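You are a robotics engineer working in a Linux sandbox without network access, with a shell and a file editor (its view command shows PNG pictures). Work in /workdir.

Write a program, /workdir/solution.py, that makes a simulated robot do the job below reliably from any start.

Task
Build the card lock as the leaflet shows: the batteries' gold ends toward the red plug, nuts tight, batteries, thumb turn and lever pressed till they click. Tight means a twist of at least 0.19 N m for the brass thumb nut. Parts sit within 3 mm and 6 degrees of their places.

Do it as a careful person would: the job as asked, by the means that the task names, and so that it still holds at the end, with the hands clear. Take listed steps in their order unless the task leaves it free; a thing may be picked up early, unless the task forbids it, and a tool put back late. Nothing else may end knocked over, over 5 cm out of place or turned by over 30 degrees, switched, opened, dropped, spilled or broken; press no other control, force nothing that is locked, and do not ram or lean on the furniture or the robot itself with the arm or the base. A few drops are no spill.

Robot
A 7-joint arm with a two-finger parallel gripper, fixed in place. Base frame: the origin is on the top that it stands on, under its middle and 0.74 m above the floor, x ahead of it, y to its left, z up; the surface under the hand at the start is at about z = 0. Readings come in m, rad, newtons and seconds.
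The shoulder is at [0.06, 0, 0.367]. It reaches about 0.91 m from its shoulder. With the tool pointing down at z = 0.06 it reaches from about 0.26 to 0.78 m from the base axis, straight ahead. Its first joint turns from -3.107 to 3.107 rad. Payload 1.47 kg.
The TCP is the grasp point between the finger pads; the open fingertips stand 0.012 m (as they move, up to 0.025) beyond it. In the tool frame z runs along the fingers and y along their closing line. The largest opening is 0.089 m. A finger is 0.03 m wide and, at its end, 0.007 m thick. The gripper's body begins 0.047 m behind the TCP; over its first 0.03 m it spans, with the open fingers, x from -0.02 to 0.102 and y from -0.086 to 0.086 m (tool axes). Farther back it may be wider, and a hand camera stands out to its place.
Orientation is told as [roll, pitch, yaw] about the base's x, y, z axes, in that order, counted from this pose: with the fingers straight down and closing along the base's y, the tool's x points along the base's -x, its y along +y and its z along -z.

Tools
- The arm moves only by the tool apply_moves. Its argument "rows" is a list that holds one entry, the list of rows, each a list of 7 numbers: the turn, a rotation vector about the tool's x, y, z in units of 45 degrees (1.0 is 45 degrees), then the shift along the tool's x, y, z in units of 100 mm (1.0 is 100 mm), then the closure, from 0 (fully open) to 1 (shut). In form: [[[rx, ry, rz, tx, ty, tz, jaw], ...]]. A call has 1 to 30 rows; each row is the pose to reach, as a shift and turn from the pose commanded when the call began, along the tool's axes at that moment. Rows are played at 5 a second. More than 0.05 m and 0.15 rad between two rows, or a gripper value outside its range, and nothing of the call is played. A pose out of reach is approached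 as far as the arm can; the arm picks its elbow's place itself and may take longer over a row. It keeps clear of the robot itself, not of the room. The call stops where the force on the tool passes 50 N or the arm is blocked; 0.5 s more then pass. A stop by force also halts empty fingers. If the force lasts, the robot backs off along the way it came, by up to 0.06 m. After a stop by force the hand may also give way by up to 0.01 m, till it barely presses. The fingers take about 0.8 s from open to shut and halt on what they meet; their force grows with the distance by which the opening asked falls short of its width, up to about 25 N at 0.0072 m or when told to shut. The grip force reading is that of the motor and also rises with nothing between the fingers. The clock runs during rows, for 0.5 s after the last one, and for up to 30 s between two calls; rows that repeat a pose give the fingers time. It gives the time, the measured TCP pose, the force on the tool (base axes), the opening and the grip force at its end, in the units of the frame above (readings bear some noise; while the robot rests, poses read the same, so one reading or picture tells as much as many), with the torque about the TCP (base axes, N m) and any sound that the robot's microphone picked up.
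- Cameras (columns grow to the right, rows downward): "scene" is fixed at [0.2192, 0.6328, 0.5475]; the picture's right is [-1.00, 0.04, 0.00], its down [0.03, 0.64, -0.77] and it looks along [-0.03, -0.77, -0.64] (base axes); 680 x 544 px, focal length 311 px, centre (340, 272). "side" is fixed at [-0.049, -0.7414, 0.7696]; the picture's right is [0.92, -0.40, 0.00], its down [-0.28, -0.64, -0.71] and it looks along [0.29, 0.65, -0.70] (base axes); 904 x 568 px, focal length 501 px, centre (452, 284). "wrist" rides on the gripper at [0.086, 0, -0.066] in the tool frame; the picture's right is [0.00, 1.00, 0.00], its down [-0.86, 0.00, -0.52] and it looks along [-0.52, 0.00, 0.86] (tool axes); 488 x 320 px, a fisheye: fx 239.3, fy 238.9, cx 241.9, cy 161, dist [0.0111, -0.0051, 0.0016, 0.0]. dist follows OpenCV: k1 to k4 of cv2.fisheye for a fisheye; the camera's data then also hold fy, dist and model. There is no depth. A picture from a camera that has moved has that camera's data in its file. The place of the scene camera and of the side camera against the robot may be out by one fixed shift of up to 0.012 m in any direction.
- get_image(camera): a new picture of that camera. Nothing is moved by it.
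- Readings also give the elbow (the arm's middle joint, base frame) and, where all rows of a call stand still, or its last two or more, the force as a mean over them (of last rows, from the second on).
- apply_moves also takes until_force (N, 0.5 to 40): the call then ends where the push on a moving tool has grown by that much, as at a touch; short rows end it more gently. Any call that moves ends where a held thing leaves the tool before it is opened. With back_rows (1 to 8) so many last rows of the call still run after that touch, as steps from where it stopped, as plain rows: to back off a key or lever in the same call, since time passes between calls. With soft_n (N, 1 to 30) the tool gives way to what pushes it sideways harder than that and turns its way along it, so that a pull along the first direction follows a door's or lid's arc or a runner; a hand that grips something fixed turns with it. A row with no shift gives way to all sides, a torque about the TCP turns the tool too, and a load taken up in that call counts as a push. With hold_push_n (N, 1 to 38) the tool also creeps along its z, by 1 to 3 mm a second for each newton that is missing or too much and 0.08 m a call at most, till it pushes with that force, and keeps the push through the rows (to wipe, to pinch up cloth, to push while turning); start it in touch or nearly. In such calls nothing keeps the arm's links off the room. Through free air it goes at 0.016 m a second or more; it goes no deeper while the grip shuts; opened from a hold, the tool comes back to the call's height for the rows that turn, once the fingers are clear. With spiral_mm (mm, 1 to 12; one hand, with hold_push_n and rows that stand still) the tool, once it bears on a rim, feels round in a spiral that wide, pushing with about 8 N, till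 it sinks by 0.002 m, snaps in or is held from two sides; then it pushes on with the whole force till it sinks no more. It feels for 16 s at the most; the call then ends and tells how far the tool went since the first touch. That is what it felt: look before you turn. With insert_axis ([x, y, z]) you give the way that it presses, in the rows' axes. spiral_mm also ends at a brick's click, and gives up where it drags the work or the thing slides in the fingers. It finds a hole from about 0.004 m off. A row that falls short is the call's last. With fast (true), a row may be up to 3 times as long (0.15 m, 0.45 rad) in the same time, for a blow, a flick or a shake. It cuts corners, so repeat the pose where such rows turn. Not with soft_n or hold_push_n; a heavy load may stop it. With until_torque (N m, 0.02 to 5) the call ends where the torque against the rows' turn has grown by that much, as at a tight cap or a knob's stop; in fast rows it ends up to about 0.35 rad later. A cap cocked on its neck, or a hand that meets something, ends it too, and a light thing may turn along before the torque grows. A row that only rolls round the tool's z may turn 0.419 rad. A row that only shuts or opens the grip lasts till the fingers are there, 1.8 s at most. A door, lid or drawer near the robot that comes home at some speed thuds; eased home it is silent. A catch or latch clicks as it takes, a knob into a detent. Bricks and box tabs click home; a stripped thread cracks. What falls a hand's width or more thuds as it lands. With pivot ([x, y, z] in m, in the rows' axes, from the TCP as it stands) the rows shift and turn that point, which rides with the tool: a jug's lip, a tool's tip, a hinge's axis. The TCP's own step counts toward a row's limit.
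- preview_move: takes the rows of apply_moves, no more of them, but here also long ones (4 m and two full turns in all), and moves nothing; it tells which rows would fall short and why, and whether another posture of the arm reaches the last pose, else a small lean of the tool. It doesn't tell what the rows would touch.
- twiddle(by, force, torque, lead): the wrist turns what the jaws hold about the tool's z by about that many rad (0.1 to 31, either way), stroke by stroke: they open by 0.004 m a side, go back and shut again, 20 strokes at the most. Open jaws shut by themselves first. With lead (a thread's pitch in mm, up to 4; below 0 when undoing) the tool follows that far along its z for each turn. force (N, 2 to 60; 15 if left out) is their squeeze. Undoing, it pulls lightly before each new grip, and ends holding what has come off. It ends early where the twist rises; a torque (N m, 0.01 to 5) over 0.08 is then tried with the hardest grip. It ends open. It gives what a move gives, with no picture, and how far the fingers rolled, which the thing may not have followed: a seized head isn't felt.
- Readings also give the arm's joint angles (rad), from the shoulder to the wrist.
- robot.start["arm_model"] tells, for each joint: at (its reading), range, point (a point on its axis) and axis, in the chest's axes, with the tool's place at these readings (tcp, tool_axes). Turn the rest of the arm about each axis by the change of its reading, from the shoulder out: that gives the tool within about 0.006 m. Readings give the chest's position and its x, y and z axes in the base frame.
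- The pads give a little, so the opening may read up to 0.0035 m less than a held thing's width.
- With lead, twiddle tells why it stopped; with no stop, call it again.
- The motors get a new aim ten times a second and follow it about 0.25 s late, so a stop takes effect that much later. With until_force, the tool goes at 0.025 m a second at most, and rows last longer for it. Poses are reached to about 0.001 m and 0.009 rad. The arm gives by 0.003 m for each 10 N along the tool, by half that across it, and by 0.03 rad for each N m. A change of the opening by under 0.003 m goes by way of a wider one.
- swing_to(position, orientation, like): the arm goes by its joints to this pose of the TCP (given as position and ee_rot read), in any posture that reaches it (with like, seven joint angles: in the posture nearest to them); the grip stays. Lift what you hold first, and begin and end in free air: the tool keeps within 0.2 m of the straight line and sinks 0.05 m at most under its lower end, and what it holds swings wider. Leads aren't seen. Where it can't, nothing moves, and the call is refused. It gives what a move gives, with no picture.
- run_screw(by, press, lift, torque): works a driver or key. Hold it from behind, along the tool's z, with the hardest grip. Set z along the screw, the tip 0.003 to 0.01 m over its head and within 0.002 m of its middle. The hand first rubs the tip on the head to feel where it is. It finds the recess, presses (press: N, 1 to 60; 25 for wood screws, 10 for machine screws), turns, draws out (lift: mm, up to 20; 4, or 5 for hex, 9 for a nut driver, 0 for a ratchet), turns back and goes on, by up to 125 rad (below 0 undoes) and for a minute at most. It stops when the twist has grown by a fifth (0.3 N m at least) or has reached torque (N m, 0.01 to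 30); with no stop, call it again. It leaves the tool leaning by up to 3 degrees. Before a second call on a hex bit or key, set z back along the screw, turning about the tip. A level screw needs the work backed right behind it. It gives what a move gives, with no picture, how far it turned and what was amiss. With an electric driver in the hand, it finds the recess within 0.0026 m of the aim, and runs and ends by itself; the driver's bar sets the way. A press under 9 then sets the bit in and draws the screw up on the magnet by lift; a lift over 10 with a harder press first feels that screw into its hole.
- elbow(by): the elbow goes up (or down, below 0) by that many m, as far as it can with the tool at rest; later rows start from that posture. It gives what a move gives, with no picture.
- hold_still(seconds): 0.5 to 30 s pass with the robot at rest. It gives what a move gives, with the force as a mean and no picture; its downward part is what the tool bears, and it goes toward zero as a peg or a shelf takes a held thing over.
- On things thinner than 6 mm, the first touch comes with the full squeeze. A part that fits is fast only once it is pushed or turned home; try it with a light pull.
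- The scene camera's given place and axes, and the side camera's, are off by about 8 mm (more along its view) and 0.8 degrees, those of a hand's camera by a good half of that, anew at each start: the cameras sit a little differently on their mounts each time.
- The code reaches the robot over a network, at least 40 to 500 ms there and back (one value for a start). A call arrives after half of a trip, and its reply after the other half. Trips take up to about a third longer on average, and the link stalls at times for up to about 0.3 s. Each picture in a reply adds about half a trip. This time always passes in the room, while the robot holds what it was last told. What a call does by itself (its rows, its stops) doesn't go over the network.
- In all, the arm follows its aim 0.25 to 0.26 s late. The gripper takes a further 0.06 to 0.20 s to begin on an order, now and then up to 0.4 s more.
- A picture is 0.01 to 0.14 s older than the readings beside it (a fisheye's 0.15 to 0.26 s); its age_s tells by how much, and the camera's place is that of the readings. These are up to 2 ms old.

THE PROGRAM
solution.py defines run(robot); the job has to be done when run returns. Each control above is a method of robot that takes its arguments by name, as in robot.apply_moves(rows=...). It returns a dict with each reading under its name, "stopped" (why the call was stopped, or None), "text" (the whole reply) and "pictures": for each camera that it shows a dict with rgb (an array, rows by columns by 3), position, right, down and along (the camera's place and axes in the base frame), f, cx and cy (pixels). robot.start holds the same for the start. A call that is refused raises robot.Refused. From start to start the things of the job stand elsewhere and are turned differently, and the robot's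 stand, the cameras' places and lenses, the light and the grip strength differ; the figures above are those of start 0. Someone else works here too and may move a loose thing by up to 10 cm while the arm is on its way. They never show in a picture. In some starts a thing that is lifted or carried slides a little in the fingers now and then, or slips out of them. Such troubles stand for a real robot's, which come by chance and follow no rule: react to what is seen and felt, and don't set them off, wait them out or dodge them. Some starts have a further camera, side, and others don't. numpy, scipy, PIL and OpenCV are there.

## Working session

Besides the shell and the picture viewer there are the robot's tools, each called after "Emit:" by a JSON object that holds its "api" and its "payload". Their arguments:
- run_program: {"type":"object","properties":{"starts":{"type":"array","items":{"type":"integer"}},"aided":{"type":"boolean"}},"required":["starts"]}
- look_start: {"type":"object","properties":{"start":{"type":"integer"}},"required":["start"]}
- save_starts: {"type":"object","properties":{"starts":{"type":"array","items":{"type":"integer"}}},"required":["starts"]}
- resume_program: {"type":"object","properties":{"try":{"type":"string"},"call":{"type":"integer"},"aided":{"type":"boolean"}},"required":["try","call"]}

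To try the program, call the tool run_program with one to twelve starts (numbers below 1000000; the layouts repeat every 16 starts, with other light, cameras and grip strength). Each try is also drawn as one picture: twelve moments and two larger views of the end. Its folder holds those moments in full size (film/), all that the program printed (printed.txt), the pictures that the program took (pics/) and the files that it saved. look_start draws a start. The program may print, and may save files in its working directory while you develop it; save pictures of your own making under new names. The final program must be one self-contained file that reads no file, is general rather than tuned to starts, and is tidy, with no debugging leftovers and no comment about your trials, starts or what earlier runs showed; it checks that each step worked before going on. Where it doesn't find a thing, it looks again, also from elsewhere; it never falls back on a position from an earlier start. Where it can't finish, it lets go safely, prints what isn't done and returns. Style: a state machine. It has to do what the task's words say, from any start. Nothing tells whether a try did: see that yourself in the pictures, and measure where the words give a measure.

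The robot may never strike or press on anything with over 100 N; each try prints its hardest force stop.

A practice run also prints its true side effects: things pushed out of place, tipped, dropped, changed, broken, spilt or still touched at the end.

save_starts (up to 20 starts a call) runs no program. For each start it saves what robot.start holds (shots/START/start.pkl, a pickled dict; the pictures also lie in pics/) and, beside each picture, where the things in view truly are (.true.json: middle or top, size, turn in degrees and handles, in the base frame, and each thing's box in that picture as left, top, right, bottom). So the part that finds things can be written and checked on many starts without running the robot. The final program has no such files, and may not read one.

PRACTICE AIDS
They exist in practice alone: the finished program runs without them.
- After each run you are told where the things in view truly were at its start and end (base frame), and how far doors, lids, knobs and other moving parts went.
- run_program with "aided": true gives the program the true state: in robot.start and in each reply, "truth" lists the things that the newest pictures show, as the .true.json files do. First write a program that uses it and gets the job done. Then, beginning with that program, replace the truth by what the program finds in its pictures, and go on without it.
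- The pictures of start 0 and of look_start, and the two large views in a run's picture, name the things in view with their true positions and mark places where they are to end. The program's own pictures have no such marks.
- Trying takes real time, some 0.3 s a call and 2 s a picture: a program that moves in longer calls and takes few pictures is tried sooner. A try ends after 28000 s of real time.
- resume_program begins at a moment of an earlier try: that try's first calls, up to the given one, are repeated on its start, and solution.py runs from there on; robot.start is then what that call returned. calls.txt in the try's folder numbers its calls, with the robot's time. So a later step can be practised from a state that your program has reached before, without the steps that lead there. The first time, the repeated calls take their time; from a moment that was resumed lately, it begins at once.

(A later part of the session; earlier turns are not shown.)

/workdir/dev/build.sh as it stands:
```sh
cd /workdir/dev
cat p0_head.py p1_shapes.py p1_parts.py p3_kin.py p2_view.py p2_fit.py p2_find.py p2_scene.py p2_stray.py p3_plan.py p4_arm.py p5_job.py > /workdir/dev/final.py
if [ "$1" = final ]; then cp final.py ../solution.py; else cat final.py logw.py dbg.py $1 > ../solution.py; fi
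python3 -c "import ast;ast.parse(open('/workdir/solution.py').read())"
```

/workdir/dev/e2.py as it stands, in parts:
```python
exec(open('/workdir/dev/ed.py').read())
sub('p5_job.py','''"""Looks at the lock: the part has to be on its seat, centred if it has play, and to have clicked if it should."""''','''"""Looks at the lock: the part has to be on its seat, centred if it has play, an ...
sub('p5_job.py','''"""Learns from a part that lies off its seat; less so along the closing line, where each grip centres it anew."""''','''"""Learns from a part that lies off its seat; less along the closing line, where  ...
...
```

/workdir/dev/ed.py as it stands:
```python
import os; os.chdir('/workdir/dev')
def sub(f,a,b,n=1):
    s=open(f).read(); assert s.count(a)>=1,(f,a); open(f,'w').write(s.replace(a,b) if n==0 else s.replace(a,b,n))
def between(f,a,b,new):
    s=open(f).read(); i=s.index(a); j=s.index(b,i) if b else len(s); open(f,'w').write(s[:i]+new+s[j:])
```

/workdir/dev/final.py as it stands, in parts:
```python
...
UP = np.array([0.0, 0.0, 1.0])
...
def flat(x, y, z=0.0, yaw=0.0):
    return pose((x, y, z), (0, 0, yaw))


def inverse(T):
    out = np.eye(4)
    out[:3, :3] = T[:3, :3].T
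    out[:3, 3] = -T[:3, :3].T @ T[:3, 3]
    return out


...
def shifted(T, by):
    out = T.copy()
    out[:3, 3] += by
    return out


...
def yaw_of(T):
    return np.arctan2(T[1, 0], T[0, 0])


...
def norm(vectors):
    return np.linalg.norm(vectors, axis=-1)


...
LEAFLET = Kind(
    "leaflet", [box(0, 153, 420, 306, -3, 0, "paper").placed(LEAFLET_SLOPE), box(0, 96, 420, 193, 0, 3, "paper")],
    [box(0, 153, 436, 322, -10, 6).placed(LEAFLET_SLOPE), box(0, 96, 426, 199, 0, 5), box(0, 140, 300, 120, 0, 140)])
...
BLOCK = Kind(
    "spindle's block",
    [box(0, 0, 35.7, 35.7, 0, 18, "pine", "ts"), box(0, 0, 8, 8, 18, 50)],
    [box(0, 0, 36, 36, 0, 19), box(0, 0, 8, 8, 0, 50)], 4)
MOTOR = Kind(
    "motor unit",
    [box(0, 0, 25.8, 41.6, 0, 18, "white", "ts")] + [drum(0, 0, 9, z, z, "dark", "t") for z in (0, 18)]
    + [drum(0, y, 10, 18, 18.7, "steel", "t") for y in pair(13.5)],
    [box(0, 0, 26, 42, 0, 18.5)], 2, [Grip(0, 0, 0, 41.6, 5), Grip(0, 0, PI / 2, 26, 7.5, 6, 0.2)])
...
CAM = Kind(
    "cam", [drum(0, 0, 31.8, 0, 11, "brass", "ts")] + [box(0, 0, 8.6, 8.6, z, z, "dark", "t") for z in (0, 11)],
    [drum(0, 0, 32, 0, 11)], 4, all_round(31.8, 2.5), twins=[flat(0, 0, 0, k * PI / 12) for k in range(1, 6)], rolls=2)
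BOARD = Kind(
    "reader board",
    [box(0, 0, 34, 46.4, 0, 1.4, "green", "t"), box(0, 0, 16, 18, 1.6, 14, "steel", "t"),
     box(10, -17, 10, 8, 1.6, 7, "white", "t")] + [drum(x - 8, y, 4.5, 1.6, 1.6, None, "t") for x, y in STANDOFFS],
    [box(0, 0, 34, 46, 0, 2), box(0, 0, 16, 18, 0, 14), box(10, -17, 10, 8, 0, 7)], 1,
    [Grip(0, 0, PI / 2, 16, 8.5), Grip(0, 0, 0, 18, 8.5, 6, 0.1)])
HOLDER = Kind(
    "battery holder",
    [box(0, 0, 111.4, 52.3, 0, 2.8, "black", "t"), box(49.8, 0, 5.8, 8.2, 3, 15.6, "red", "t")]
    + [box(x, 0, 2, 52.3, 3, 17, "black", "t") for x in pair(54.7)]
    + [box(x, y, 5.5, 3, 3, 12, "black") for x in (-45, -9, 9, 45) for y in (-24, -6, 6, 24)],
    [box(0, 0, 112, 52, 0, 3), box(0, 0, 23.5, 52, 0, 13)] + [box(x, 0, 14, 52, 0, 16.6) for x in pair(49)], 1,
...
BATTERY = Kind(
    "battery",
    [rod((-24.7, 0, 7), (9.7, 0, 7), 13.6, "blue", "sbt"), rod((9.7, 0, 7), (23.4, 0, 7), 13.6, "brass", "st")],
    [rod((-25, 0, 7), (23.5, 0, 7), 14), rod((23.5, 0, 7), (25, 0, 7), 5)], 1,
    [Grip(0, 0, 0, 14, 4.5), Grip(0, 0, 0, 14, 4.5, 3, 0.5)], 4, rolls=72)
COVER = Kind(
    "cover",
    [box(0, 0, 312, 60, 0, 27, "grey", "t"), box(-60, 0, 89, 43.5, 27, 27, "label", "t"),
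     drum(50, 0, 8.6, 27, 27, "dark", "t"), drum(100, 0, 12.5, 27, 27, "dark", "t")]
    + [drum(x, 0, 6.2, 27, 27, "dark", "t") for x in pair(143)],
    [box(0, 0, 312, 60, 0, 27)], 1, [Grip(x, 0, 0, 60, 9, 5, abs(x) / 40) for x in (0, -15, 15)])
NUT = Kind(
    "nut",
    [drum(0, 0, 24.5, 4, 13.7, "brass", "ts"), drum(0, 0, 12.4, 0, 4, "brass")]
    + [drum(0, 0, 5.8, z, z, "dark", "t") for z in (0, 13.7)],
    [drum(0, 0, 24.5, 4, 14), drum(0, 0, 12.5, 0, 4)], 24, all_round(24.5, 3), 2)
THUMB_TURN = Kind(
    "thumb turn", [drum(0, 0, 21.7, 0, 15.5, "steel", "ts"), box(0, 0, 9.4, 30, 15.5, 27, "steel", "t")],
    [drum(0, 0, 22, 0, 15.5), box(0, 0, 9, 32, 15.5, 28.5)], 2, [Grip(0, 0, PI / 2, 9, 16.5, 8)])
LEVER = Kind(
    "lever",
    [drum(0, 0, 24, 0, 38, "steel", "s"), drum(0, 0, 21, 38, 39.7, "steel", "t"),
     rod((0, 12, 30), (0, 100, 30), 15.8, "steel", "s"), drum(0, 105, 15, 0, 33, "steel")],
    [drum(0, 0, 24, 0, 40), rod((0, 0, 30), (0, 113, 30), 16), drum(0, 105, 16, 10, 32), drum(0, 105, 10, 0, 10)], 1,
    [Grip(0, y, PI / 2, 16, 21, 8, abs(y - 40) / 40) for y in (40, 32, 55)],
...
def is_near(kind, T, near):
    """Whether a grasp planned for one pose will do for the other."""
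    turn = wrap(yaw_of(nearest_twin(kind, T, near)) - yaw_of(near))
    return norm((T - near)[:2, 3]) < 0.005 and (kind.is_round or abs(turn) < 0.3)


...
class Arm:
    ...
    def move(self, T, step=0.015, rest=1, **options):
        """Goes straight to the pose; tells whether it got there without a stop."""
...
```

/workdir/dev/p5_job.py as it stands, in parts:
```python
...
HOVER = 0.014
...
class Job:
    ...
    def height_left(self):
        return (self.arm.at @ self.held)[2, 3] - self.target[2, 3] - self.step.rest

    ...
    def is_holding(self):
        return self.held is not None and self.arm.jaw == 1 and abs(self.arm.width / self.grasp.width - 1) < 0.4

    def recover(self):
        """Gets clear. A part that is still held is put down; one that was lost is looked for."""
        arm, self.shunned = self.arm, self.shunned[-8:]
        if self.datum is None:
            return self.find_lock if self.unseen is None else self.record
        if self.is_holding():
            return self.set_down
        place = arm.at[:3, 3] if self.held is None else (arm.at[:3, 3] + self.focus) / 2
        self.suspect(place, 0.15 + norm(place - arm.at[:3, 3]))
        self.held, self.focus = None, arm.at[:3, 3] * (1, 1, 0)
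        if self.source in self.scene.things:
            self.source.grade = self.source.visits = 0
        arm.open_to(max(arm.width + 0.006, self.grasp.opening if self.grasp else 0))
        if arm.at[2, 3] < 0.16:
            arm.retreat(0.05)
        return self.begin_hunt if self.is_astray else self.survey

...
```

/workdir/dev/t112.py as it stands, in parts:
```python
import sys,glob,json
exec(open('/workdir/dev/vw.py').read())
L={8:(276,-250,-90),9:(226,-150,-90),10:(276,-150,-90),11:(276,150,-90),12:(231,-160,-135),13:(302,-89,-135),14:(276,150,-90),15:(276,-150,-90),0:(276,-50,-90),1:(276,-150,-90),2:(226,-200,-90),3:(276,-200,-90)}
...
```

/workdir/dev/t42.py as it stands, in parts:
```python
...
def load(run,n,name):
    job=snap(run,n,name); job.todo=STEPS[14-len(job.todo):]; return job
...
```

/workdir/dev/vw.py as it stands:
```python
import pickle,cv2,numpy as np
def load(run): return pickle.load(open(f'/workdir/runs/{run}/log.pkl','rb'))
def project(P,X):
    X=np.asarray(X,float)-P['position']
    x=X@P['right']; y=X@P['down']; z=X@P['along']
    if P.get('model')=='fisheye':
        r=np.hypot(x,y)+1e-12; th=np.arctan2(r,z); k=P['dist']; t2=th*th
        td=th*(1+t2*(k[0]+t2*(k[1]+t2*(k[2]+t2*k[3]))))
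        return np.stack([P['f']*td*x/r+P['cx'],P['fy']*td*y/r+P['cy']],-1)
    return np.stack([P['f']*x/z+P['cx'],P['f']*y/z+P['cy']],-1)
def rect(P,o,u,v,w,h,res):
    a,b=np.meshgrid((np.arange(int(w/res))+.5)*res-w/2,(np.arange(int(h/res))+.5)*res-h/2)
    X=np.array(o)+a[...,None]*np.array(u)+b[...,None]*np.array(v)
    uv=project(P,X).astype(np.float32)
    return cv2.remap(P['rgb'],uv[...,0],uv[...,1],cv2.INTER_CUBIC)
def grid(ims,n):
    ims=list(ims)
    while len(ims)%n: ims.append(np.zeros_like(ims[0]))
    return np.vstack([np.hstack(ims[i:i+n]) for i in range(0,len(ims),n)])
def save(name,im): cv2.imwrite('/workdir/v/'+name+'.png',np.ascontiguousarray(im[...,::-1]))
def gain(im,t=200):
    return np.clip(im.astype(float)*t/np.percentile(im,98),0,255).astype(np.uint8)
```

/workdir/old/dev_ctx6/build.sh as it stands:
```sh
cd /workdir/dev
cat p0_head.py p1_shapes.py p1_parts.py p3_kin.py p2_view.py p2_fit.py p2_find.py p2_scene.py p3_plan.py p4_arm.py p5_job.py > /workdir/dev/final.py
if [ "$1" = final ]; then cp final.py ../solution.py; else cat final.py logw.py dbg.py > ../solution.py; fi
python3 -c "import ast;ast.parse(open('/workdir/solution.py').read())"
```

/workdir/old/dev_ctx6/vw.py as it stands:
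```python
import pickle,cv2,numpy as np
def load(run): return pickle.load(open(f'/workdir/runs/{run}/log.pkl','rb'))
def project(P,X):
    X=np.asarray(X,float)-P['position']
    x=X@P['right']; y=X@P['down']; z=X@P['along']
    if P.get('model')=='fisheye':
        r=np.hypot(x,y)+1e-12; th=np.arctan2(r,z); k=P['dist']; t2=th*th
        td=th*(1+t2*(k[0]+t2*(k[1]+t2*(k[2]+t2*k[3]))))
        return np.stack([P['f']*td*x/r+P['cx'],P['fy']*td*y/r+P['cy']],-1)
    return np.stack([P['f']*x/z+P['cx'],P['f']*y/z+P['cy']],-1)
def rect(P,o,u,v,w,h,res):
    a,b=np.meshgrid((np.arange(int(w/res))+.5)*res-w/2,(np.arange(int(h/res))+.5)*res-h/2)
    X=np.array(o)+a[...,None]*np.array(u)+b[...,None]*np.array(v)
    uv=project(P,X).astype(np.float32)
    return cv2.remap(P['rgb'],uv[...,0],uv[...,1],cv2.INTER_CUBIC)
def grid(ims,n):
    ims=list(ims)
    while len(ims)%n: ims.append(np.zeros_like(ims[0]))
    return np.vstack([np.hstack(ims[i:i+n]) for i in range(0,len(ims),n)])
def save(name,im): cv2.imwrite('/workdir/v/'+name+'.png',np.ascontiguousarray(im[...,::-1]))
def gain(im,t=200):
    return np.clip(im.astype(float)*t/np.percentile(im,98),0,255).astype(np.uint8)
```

View /workdir/v/a.png

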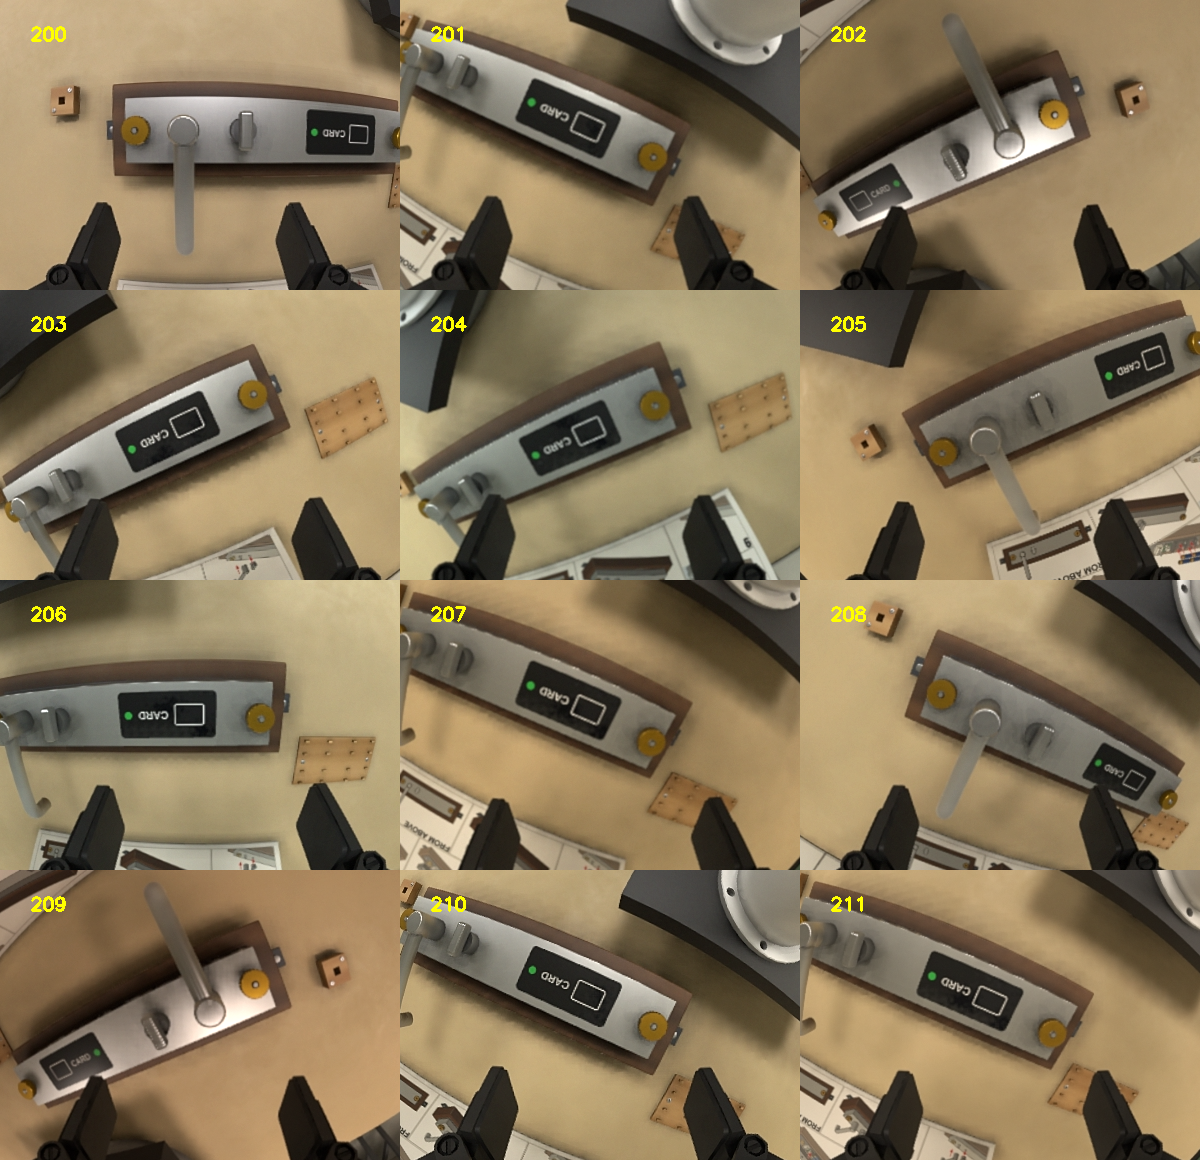

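View /workdir/runs/040_start202/film.png

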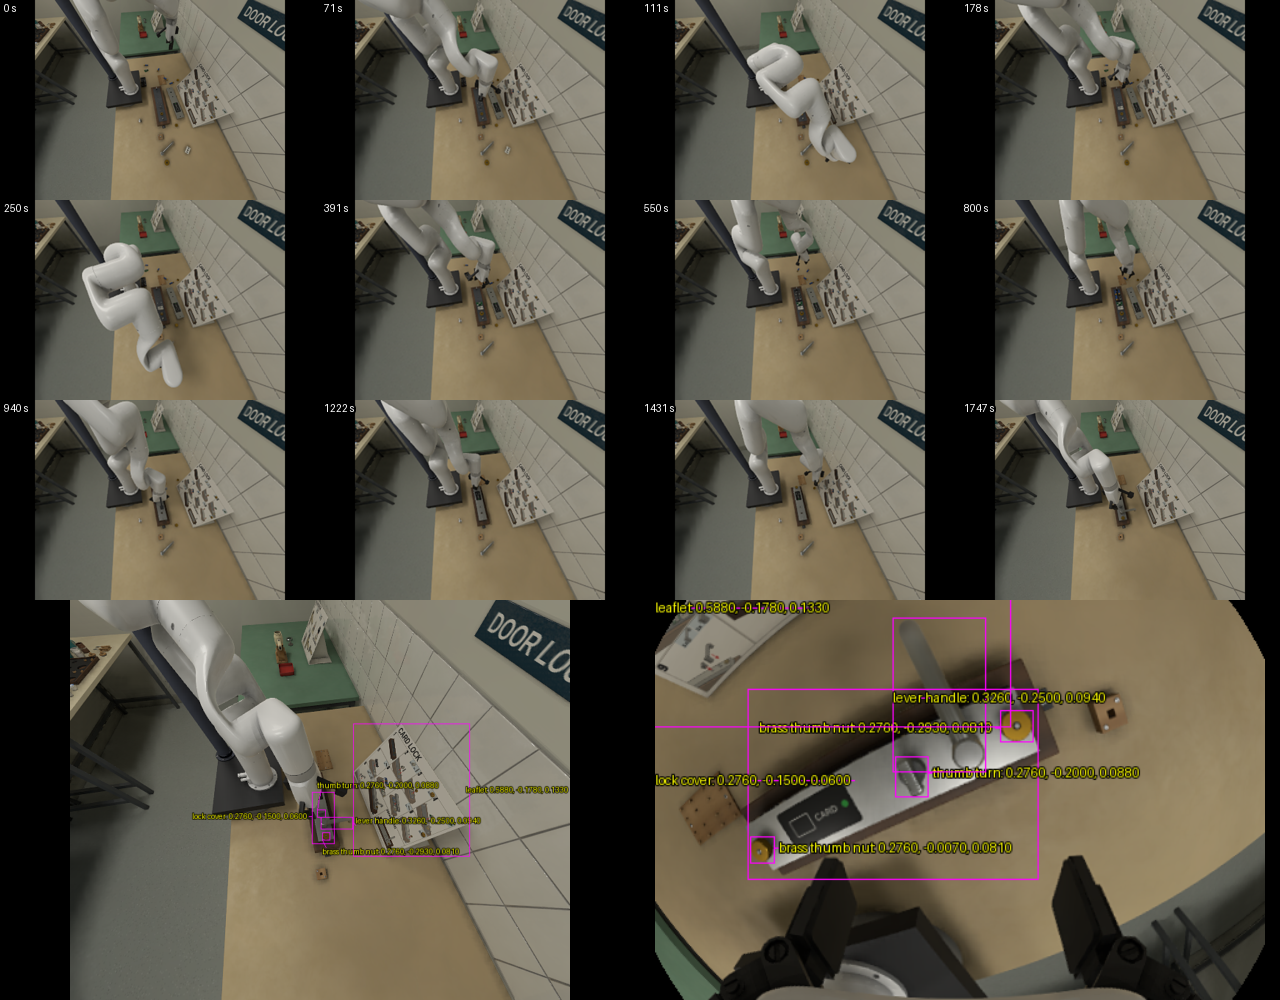

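```bash
cd /workdir; cat runs/040_start202/printed.txt | cut -c1-100; python3 - <<'E'
import glob,json,numpy as np
calls=[l.split() for l in open('/workdir/runs/040_start202/calls.txt')]
files=sorted(glob.glob('/workdir/runs/040_start202/pics/*_wrist.json'),key=lambda f:int(f.split('/')[-1].split('_')[0]))[1:]
print(len(files),sum(c[3]=='get_image' for c in calls))
k=0;s='';
for c in calls:
    if c[3]=='get_image':
        P=json.load(open(files[k])); p=np.array(P['position']); a=np.array(P['along'])
        if 240<float(c[1])<1500: print(c[0],c[1],files[k].split('/')[-1][:3],s,(p*1e3).round().astype(int))
        k+=1; s=''
    elif c[3]!='hold_still': s+=c[3][0]
E
```

```text
Setback: the part slipped out of the fingers
Setback: the hand was stopped: stopped in row 1: the force on the tool passed its limit at 50 N (the
Setback: the arm was stopped: the force on the tool passed its limit at 50 N (the readings are from 
Setback: the part slipped out of the fingers
Setback: the part slipped out of the fingers
The lock is built.
163 163
144 242.1 171 ass [ 162 -560  153]
148 247.5 175 aa [ 163 -558  118]
157 260.4 185 aaaaass [ 194 -228  200]
167 279.5 197 aaaaaas [234 -81 275]
170 284.7 200 s [ 380 -196  252]
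173 287.5 203 s [ 322 -258  276]
178 296.6 209 ass [289 345 159]
182 301.7 213 aa [290 345 124]
191 315.9 223 aaaaass [ 191 -158  173]
201 331.4 234 aaaaaas [234 -81 276]
204 336.6 237 s [ 380 -195  252]
207 339.4 240 s [ 323 -258  276]
212 356.8 246 ass [285 188 142]
216 361.8 250 aa [278 190 107]
229 383.0 264 aaaaassaaas [ 380 -195  251]
232 385.8 267 s [ 323 -258  276]
235 391.5 271 s [234 -81 275]
238 396.4 274 s [249 157 191]
241 401.9 277 s [239 315 171]
244 406.2 280 s [176 246 191]
248 415.0 285 as [199 293 150]
252 420.1 289 aa [199 292 114]
261 434.5 298 aaaaass [277  11 159]
278 459.3 317 aaaaaaaaaasaaas [ 322 -258  276]
281 462.1 320 s [ 380 -195  252]
284 467.2 323 s [234 -81 276]
287 471.1 326 s [ 240 -114  241]
290 475.8 329 s [ 356 -148  220]
293 481.5 332 s [270 -14 241]
308 514.1 348 asaaaaaaaass [ 322 -258  276]
311 516.9 351 s [ 380 -195  251]
314 522.2 355 s [233 -82 275]
318 532.7 359 as [132 412 155]
322 537.0 363 aa [132 412 120]
337 562.0 386 aaaaasssaaass [ 323 -257  276]
340 564.8 389 s [ 381 -195  251]
343 570.0 392 s [234 -82 275]
346 575.1 395 s [430 216 314]
349 578.1 398 s [457 204 178]
352 582.3 402 s [505 263 178]
355 587.6 405 s [419 301 178]
359 595.7 409 as [391 357 156]
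363 600.2 413 aa [389 357 120]
372 613.7 423 aaaaass [262  38 173]
387 641.0 438 aaaaaaaaaaas [ 380 -196  252]
390 643.8 441 s [ 322 -258  276]
393 649.6 445 s [234 -81 276]
397 658.1 449 as [532  98 155]
401 663.0 453 aa [531  98 120]
410 676.4 462 aaaaass [ 292 -136  175]
425 704.4 478 aaaaaaaaaaas [234 -82 276]
428 709.5 481 s [ 381 -196  251]
431 712.3 484 s [ 322 -258  276]
436 721.1 490 ass [509 323 155]
440 725.5 494 aa [509 324 120]
450 739.9 504 aaaaasss [ 262 -189  174]
465 767.4 520 aaaaaaaaaaas [234 -81 276]
468 772.6 523 s [ 381 -195  252]
471 775.4 526 s [ 322 -258  276]
475 797.2 530 as [456 195 153]
479 802.6 535 aa [456 195 118]
494 829.8 550 aaaaasaaaaas [510 151 177]
497 833.5 553 s [540 199 178]
500 838.7 556 s [460 248 177]
504 844.9 561 as [432 268 155]
508 849.6 565 aa [433 268 121]
516 861.7 573 aaaaas [293 -16 172]
531 891.0 589 aaaaaaaaaaas [ 322 -258  276]
534 893.8 592 s [ 380 -195  251]
537 898.9 595 s [234 -81 276]
541 909.5 599 as [408 -61 155]
545 914.2 603 aa [407 -60 121]
554 930.3 612 aaaaass [ 277 -237  202]
568 955.4 627 aaaaaaaaaas [ 380 -195  251]
571 958.3 630 s [ 323 -258  276]
574 964.0 633 s [234 -82 275]
598 999.4 658 asaaaaaaaaaaaaaaaaaas [ 380 -196  251]
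601 1002.2 661 s [ 322 -258  276]
604 1008.0 664 s [234 -82 275]
619 1036.1 679 asaaaaaaaaas [ 380 -195  251]
622 1038.8 682 s [ 322 -257  276]
625 1044.6 686 s [234 -82 276]
629 1061.3 690 as [ 400 -265  153]
633 1065.7 694 aa [ 400 -265  118]
641 1078.3 702 aaaaas [216  55 197]
653 1231.1 716 aaatataas [ 380 -195  252]
656 1233.9 719 s [ 323 -257  276]
659 1239.6 722 s [234 -82 275]
664 1248.7 727 ass [497  16 153]
668 1253.0 731 aa [498  17 119]
681 1273.9 744 aaaaassaaas [234 -81 275]
684 1279.2 747 s [ 381 -196  251]
687 1282.0 750 s [ 322 -258  276]
690 1286.5 753 s [ 378 -421  276]
693 1292.0 757 s [ 152 -170  313]
696 1297.5 760 s [ 397 -168  300]
699 1302.7 763 s [ 216 -154  313]
702 1305.7 766 s [ 212 -200  313]
705 1311.4 769 s [ 510 -146  218]
709 1317.2 773 ss [ 498 -499  276]
712 1321.7 776 s [ 253 -355  313]
717 1328.0 781 sss [615  81 314]
720 1332.2 784 s [216  -3 313]
723 1336.0 787 s [ 208 -270  314]
727 1342.2 791 ss [ 17 351 276]
731 1348.5 795 ss [ 543 -213  313]
734 1354.9 799 s [219 -20 314]
738 1362.1 803 ss [ -43 -659  314]
742 1367.9 807 ss [ 500 -146  218]
745 1371.8 810 s [ 511 -260  218]
748 1375.3 813 s [ 454 -704  314]
751 1380.0 816 s [ 541 -293  314]
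755 1384.9 820 ss [-122 -312  313]
759 1390.5 824 ss [510 -49 218]
763 1396.0 828 ss [ 60 484 314]
767 1404.1 832 ss [ 538 -396  313]
770 1407.9 835 s [ 252 -432  313]
773 1413.8 838 s [385 -45 154]
777 1419.8 842 ss [515   8 172]
781 1426.0 846 ss [382  52 154]
786 1439.6 852 ass [376 -18 153]
790 1443.9 856 aa [375 -18 119]
799 1456.7 865 aaaaass [ 193 -271  197]
```

```bash
cd /workdir; sed -n 250,340p runs/040_start202/calls.txt | awk '{printf "%s:%s:%s ",$1,$2,substr($4,1,2)}'; python3 - <<'E'
import cv2,glob,numpy as np
exec(open('/workdir/dev/vw.py').read())
ims=[]
for n in (264,289,298,320,326,329,332,351,363,386,389,423):
    im=np.ascontiguousarray(gain(cv2.imread(f'runs/040_start202/pics/{n}_wrist.png')[:290,44:444,::-1])); cv2.putText(im,str(n),(30,40),0,.6,(255,255,0),2); ims.append(im)
save('a',grid(ims,3))
E
```

```text
250:418.8:ap 251:419.9:ho 252:420.1:ge 253:423.1:ap 254:424.6:ap 255:426.5:ap 256:428.0:ap 257:429.4:ap 258:432.1:sw 259:433.2:sw 260:434.3:ho 261:434.5:ge 262:435.6:ap 263:436.9:ap 264:438.8:ap 265:439.6:ap 266:441.2:ap 267:442.5:ap 268:443.4:ap 269:444.5:ap 270:446.0:ap 271:447.1:ap 272:449.8:sw 273:451.5:ap 274:454.3:ap 275:455.8:ap 276:458.1:sw 277:459.2:ho 278:459.3:ge 279:460.8:sw 280:461.9:ho 281:462.1:ge 282:466.0:sw 283:467.1:ho 284:467.2:ge 285:469.7:sw 286:470.9:ho 287:471.1:ge 288:474.6:sw 289:475.7:ho 290:475.8:ge 291:480.2:sw 292:481.3:ho 293:481.5:ge 294:493.1:ap 295:494.5:sw 296:495.6:ap 297:497.6:ap 298:499.2:ap 299:500.7:ap 300:501.8:ap 301:503.3:ap 302:505.0:ho 303:507.8:ap 304:509.2:ap 305:510.5:sw 306:512.9:sw 307:514.0:ho 308:514.1:ge 309:515.6:sw 310:516.8:ho 311:516.9:ge 312:520.8:sw 313:522.0:ho 314:522.2:ge 315:525.8:ap 316:531.4:sw 317:532.5:ho 318:532.7:ge 319:534.1:ap 320:535.8:ap 321:536.9:ho 322:537.0:ge 323:539.5:ap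 324:540.7:ap 325:542.2:ap 326:543.6:ap 327:545.1:ap 328:546.9:sw 329:550.0:sw 330:550.8:sw 331:552.2:ap 332:555.1:ap 333:556.9:ap 334:559.3:sw 335:560.7:sw 336:561.9:ho 337:562.0:ge 338:563.5:sw 339:564.6:ho 340:564.8:ge 
```

View /workdir/v/a.png

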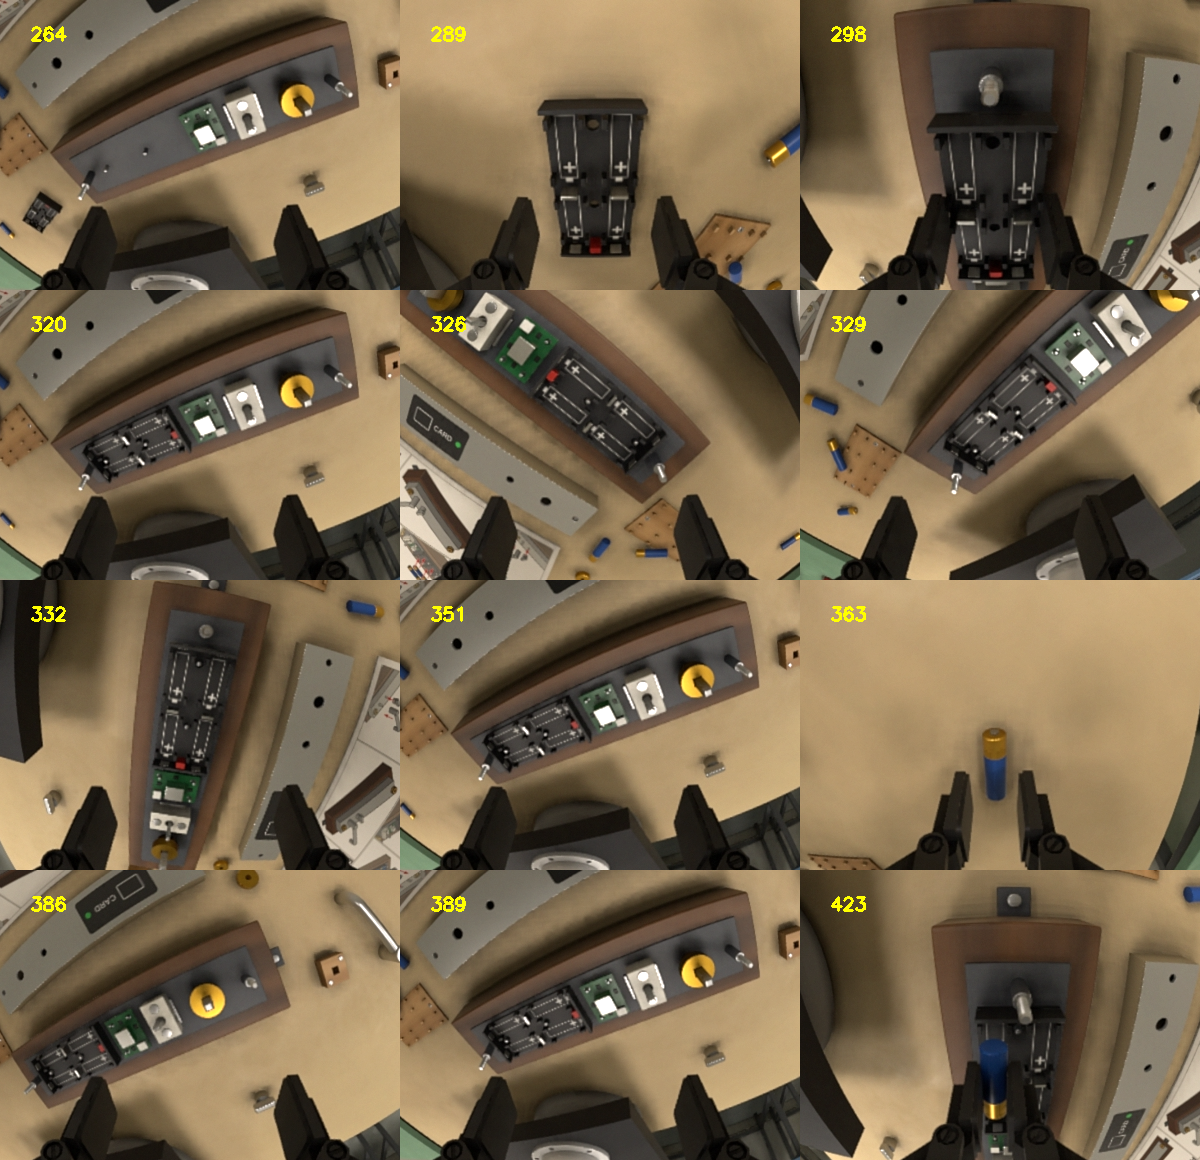

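```bash
cd /workdir/dev; cat > e3.py <<'E'
exec(open('/workdir/dev/ed.py').read())
sub('p5_job.py','''    def recover(self):
        """Gets clear. A part that is still held is put down; one that was lost is looked for."""''','''    def lift_off_seat(self):
        """Draws a held part that is on its seat straight up, without force; tells whether it is clear now."""
        arm, step = self.arm, self.step
        if self.above is None or not is_near(step.kind, arm.at @ self.held, self.target):
            return True
        height = step.rise + HOVER - step.rest - self.height_left()
        return height < HOVER / 2 or arm.move(shifted(arm.aim, UP * height), 0.003, until_force=12.0)

    def recover(self):
        """Gets clear. A part that is still held is put down; one that is lost or has stuck fast is looked for."""''')
sub('p5_job.py','''        if self.is_holding():
            return self.set_down
        place''','''        if self.is_holding() and self.lift_off_seat():
            return self.set_down
        place''')
E
python3 e3.py; cat t107.py; cat dbg.py | head -70; ls ../shots | head -30; ls ../shots/2 ../shots/2/pics; head -c 700 ../shots/2/pics/*scene.true.json
```

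```text
exec(open('/workdir/dev/sn.py').read())
job=snap('033_start114',448,'choose'); th=job.scene.of_kind(BATTERY)[0]; part=job.part_at(th); job.shunned=[]
t=time.time(); G=list(itertools.islice(job.shove_plans(th),60)); print(len(G),time.time()-t)
for c,_,g,e in sorted(G,key=lambda p:p.cost)[:40:8]:
    T=part.T@g.hold; print(round(c,2),g.landing[:2,3]*1e3,T[:3,3]*1e3,np.degrees(angles_of(T)).round(),np.array(room_at(np.array([shifted(T,s*g.landing[:3,3]) for s in np.linspace(0,1,9)]),0,job.scene.obstacles(th)))*1e3,e)


import os as _os, io as _io
_log=open('log.txt','w')
def _say(*a): print(*a,file=_log,flush=True)
_STD={'stopped','text','time','position','ee_rot','ft_force','wrist_torque','grip_width','grip_force','joint angles','elbow',"joints allow a turn about the tool's z of",'chest position','chest axes','truth','pictures','mean force','stops so far'}
_NAMES={'square spindle':SPINDLE,'brass cam':CAM,'motor unit':MOTOR,'reader board':BOARD,'battery holder':HOLDER,'lock cover':COVER,'blue battery':BATTERY,'brass thumb nut':NUT,'thumb turn':THUMB_TURN,'lever handle':LEVER}
_G={k:v for k,v in globals().items() if isinstance(v,Kind) or (isinstance(v,type) and v.__module__==Job.__module__)}
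_G.update({f'step{i}':s for i,s in enumerate(STEPS)})
_IDS={id(v):k for k,v in _G.items()}
class _P(_pickle.Pickler):
    def persistent_id(s,o): return _IDS.get(id(o))
class _U(_pickle.Unpickler):
    def persistent_load(s,k): return _G[k]
def _snapshot(job,n,name):
    d={k:v for k,v in job.__dict__.items() if k not in('arm','camera','views','before','evidence') and not callable(v)}; d['before']=[(q,v and (v.rgb,v.tool)) for q,v in job.before] if name in('recover','survey','begin_hunt') else [(q,None) for q,_ in job.before]; d['_after']=getattr(job.purpose,'__name__',None)
    _os.makedirs('snap',exist_ok=True)
    with open(f'snap/{n}_{name}.pkl','wb') as f: _P(f).dump((d,job.camera.mount,job.camera.table_tone,job.arm.aim,job.arm.jaw))
def run(robot):
    robot=Logged(robot); first=None
    if robot.start['time']>0:
        src,n,first=open('/workdir/dev/resume.txt').read().split()
        start=_pickle.load(open(f'/workdir/runs/{src}/calls.pkl','rb'))[2]
        if 'pictures' not in start or not start['pictures']: start=_pickle.load(open(f'/workdir/runs/{src}/origin.pkl','rb'))
        _pickle.dump(start,open('origin.pkl','wb'))
        now=robot.start; robot.start=start; job=Job(robot)
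        d,job.camera.mount,job.camera.table_tone,job.arm.aim,job.arm.jaw=_U(open(f'/workdir/runs/{src}/snap/{n}_{first}.pkl','rb')).load()
        d['before']=[(q,v and View(job.camera,*v,WIDEST)) for q,v in d['before']]; job.__dict__.update(d); robot.n=int(n); job.arm.call('hold_still',seconds=0.5)
    else: job=Job(robot)
    note=job.arm.note; cur=['']; clock=[0]; t0=_time.time()
    def noted(reply):
        note(reply); a=job.arm; clock[0]=reply['time']
        if cur[0]=='align' and job.held is not None and reply.get('truth'):
            P=a.at@job.held; c=[t for t in reply['truth'] if _NAMES.get(t['name']) is job.part.kind]
            if c: t=min(c,key=lambda t:norm(P[:2,3]-t['centre'][:2])); _say('    inhand',(a.at[:3,:3].T@(np.r_[t['centre'][:2],t['foot_top_z'][0]]-carry(P,(0,0.0505*(job.part.kind is LEVER),0)))*1e3).round(1),'tilt',t['tilt'])
        extra={k:v for k,v in reply.items() if k not in _STD and not k.startswith('stopped in')}
        if cur[0] in _VERBOSE or a.stopped or extra:
            s=f'    #{robot.n} t{reply["time"]:.0f} z{a.at[2,3]*1e3:.1f} F{a.force.round()} w{a.width*1e3:.1f}'
            if job.target is not None and job.held is not None:
                D=inverse(job.target)@a.at@job.held; s+=f' d{(D[:3,3]*1e3).round(1)} r{(turn_of(D)*1e3).round()}'
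            st=a.stopped or ''
            _say(s,'TOUCH' if 'by as much as was asked' in st else st[:150],extra or '')
    job.arm.note=noted
    def wrap_state(name):
        f=getattr(job,name)
        def g(*a,**k):
            cur[0]=name; kind=job.todo[0].kind.name if job.todo else ''; robot.tag=(name,kind,len(job.todo))
            if clock[0]>_LIMIT+(robot.start['time'] if first else 0): print('TIME CAP'); return None
            _say(f'#{robot.n}',name,kind,f't{clock[0]:.0f} r{_time.time()-t0:.0f}'); _snapshot(job,robot.n,name)
            _pickle.dump(('state',{},dict(mount=job.camera.mount,tone=job.camera.table_tone,base=job.scene.base and job.scene.base.T,held=job.held,target=job.target,part=job.part and job.part.T,grasp=job.grasp and tuple(job.grasp),things=[(t.kind.name,t.T,t.grade,t.trust) for t in job.scene.things]),robot.tag,0),robot.f)
            try:
                if name in('approach','set_down') and job.purpose==job.set_down: _say('    pinch',f'w{job.grasp.width*1e3:.0f} cost {job.grasp.cost:.1f} lean',np.degrees([tilt_of(job.source.T@job.grasp.hold@FINGERS_DOWN),tilt_of(job.grasp.landing@job.grasp.hold@FINGERS_DOWN)]).round(),'lands',np.degrees(tilt_of(job.step.kind.righted(job.grasp.landing))).round())
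                return (_HOOK(job,robot,name) if _HOOK else None) or f(*a,**k)
            except Setback as e: _say('  SETBACK',e); raise
            except Exception:
                import traceback; _say('  EXC',traceback.format_exc()); raise
        g.__name__=name; setattr(job,name,g)
    for name in _STATES: wrap_state(name)
    ms=job.measure_seat
    def measured(rows):
        c,m=ms(rows); _say('    seat',f'{c:.2f}',job.datum[:3,:3].T@m*1e3,'click',job.arm.has_clicked)
        if job.step.kind in(NUT,THUMB_TURN):
            fit=refine(COVER.looks[:2],job.datum@flat(0,0,.047),[v for _,v,_ in rows],ON_SEAT,(3,2,1.5,1.5)); _say('    cover',(carry(inverse(job.datum)@fit.T,(.05,0,0))[:2]-(.05,0))*1e3)
        return c,m
    job.measure_seat=measured
    best,weigh=Locator.best,Locator.weigh
    def _weigh(L,*a): g=weigh(L,*a); L.__dict__.setdefault('log',[]).append(g); return g
    def _best(L,*a):
        g=best(L,*a); c=carry(g.T,L.kind.middle); B=inverse(job.scene.base.T); d=lambda g:f'[{np.degrees(tilt_of(g.T)):.0f}d v{g.votes*1e6:.0f} e{g.edges:.0f} c{g.certainty:.2f} d{g.doubt:.2f}]'
        tr=[t for t in robot.truth or [] if _NAMES.get(t['name']) is L.kind]; t=min(tr,key=lambda t:norm(L.point-t['centre']),default=None)
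0
1
10
11
12
13
14
15
2
3
4
5
6
7
8
9
../shots/2:
pics
start.pkl

../shots/2/pics:
000_scene.json
000_scene.png
000_scene.true.json
000_side.json
000_side.png
000_side.true.json
000_wrist.json
000_wrist.png
000_wrist.true.json
{"time_s": 0.0, "things": [{"name": "square spindle", "centre": [0.186, -0.46, 0.027], "size": [0.008, 0.008, 0.046], "yaw": -90.0, "tilt": 0, "foot_top_z": [0.004, 0.05]}, {"name": "brass cam", "centre": [0.168, -0.547, 0.006], "size": [0.032, 0.032, 0.011], "yaw": 172.0, "tilt": 0, "foot_top_z": [0.0, 0.011], "box": [310, 224, 318, 230]}, {"name": "motor unit", "centre": [0.104, -0.462, 0.009], "size": [0.026, 0.042, 0.018], "yaw": 103.0, "tilt": 0, "foot_top_z": [0.0, 0.018], "box": [326, 231, 339, 240]}, {"name": "reader board", "centre": [0.069, 0.245, 0.007], "size": [0.034, 0.046, 0.014], "yaw": 142.0, "tilt": 0, "foot_top_z": [0.0, 0.014], "box": [386, 413, 412, 445]}, {"name": "batt
```

```bash
cd /workdir/dev; bash build.sh; cat > t113.py <<'E'
import json,glob,pickle
exec(open('/workdir/dev/final.py').read())
np.set_printoptions(precision=0,suppress=True,linewidth=200)
N={'square spindle':BLOCK,'brass cam':CAM,'motor unit':MOTOR,'reader board':BOARD,'battery holder':HOLDER,'lock cover':COVER,'blue battery':BATTERY,'brass thumb nut':NUT,'thumb turn':THUMB_TURN,'lever handle':LEVER,'leaflet':LEAFLET}
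LAY={}
for k in range(16):
    ts={}
    for f in glob.glob(f'/workdir/shots/{k}/pics/*.true.json'):
        for t in json.load(open(f))['things']: ts[(t['name'],*t['centre'])]=t
    sp=next((t for t in ts.values() if t['name']=='square spindle'),None)
    if sp is None: print(k,'no spindle'); continue
    base=flat(*sp['centre'][:2],0,np.radians(sp['yaw']))@flat(-.26,.04)
    things=[]
    for t in ts.values():
        if t['name'] not in N: continue
        kind=N[t['name']]; T=flat(*t['centre'][:2],0,np.radians(t['yaw']))
        if kind is LEVER: T=T@flat(0,-.0505)
        things.append((t['name'],inverse(base)@T))
    LAY[k]=(base,things)
    rs=sorted((round(norm((base@T)[:2,3])*1e3),n.split()[-1],((base@T)[:2,3]*1e3).round().tolist()) for n,T in things if n!='leaflet')
    print(k,base[:2,3]*1e3,round(np.degrees(yaw_of(base))),len(rs),rs[:2],rs[-1])
pickle.dump(LAY,open('lay.pkl','wb'))
for n in N:
    P=np.array([T[:2,3] for b,th in LAY.values() for m,T in th if m==n])*1e3; print(n,P.min(0),P.max(0))
E
python3 t113.py
```

```text
0 [276. -50.] -90 14 [(190, 'nut', [152.0, -114.0]), (265, 'battery', [187.0, 188.0])] (577, 'battery', [479.0, 322.0])
1 [ 276. -150.] -90 14 [(325, 'holder', [234.0, 226.0]), (361, 'battery', [329.0, 148.0])] (781, 'cam', [440.0, -645.0])
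2 [ 226. -200.] -90 14 [(162, 'battery', [151.0, -58.0]), (196, 'holder', [179.0, 79.0])] (701, 'handle', [420.0, -561.0])
3 [ 276. -200.] -90 14 [(211, 'holder', [201.0, 65.0]), (262, 'battery', [166.0, 203.0])] (721, 'unit', [373.0, -617.0])
4 [ 276. -150.] -90 14 [(199, 'holder', [190.0, 60.0]), (306, 'battery', [207.0, 225.0])] (714, 'handle', [437.0, -565.0])
5 [ 276. -100.] -90 14 [(207, 'battery', [162.0, -129.0]), (279, 'turn', [99.0, -261.0])] (707, 'nut', [348.0, -615.0])
6 [ 276. -150.] -90 14 [(191, 'holder', [183.0, 53.0]), (281, 'nut', [135.0, -246.0])] (706, 'turn', [437.0, -555.0])
7 [ 276. -200.] -90 14 [(172, 'battery', [172.0, -6.0]), (268, 'handle', [117.0, -242.0])] (742, 'nut', [329.0, -665.0])
8 [ 276. -250.] -90 14 [(264, 'holder', [253.0, 74.0]), (289, 'battery', [130.0, 258.0])] (784, 'handle', [457.0, -637.0])
9 [ 226. -150.] -90 14 [(244, 'holder', [179.0, 166.0]), (327, 'battery', [326.0, 29.0])] (656, 'turn', [412.0, -511.0])
10 [ 276. -150.] -90 14 [(216, 'holder', [163.0, 142.0]), (278, 'turn', [96.0, -261.0])] (666, 'unit', [404.0, -529.0])
11 [276. 150.] -90 14 [(177, 'nut', [175.0, -27.0]), (260, 'spindle', [236.0, -110.0])] (703, 'battery', [467.0, 526.0])
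12 [ 230. -159.] -135 14 [(169, 'nut', [-6.0, -169.0]), (316, 'spindle', [18.0, -315.0])] (685, 'battery', [680.0, -81.0])
13 [301. -89.] -135 14 [(261, 'spindle', [89.0, -245.0]), (281, 'battery', [255.0, 118.0])] (798, 'battery', [785.0, 144.0])
14 [276. 150.] -90 14 [(189, 'unit', [170.0, -82.0]), (260, 'spindle', [236.0, -110.0])] (694, 'battery', [489.0, 493.0])
15 [ 276. -150.] -90 14 [(240, 'holder', [192.0, 144.0]), (277, 'cam', [136.0, -241.0])] (641, 'nut', [340.0, -543.0])
square spindle [260. -40.] [260. -40.]
brass cam [  55. -198.] [495. 253.]
motor unit [ 137. -188.] [493. 141.]
reader board [-508. -167.] [-253.  231.]
battery holder [-515. -122.] [-203.  -14.]
lock cover [-47. 102.] [ 83. 157.]
blue battery [-541. -192.] [ 29. 298.]
brass thumb nut [-512. -236.] [515. 257.]
thumb turn [ 111. -180.] [453. 186.]
lever handle [  42. -192.] [440. 227.]
leaflet [-45. 272.] [ 95. 322.]
```

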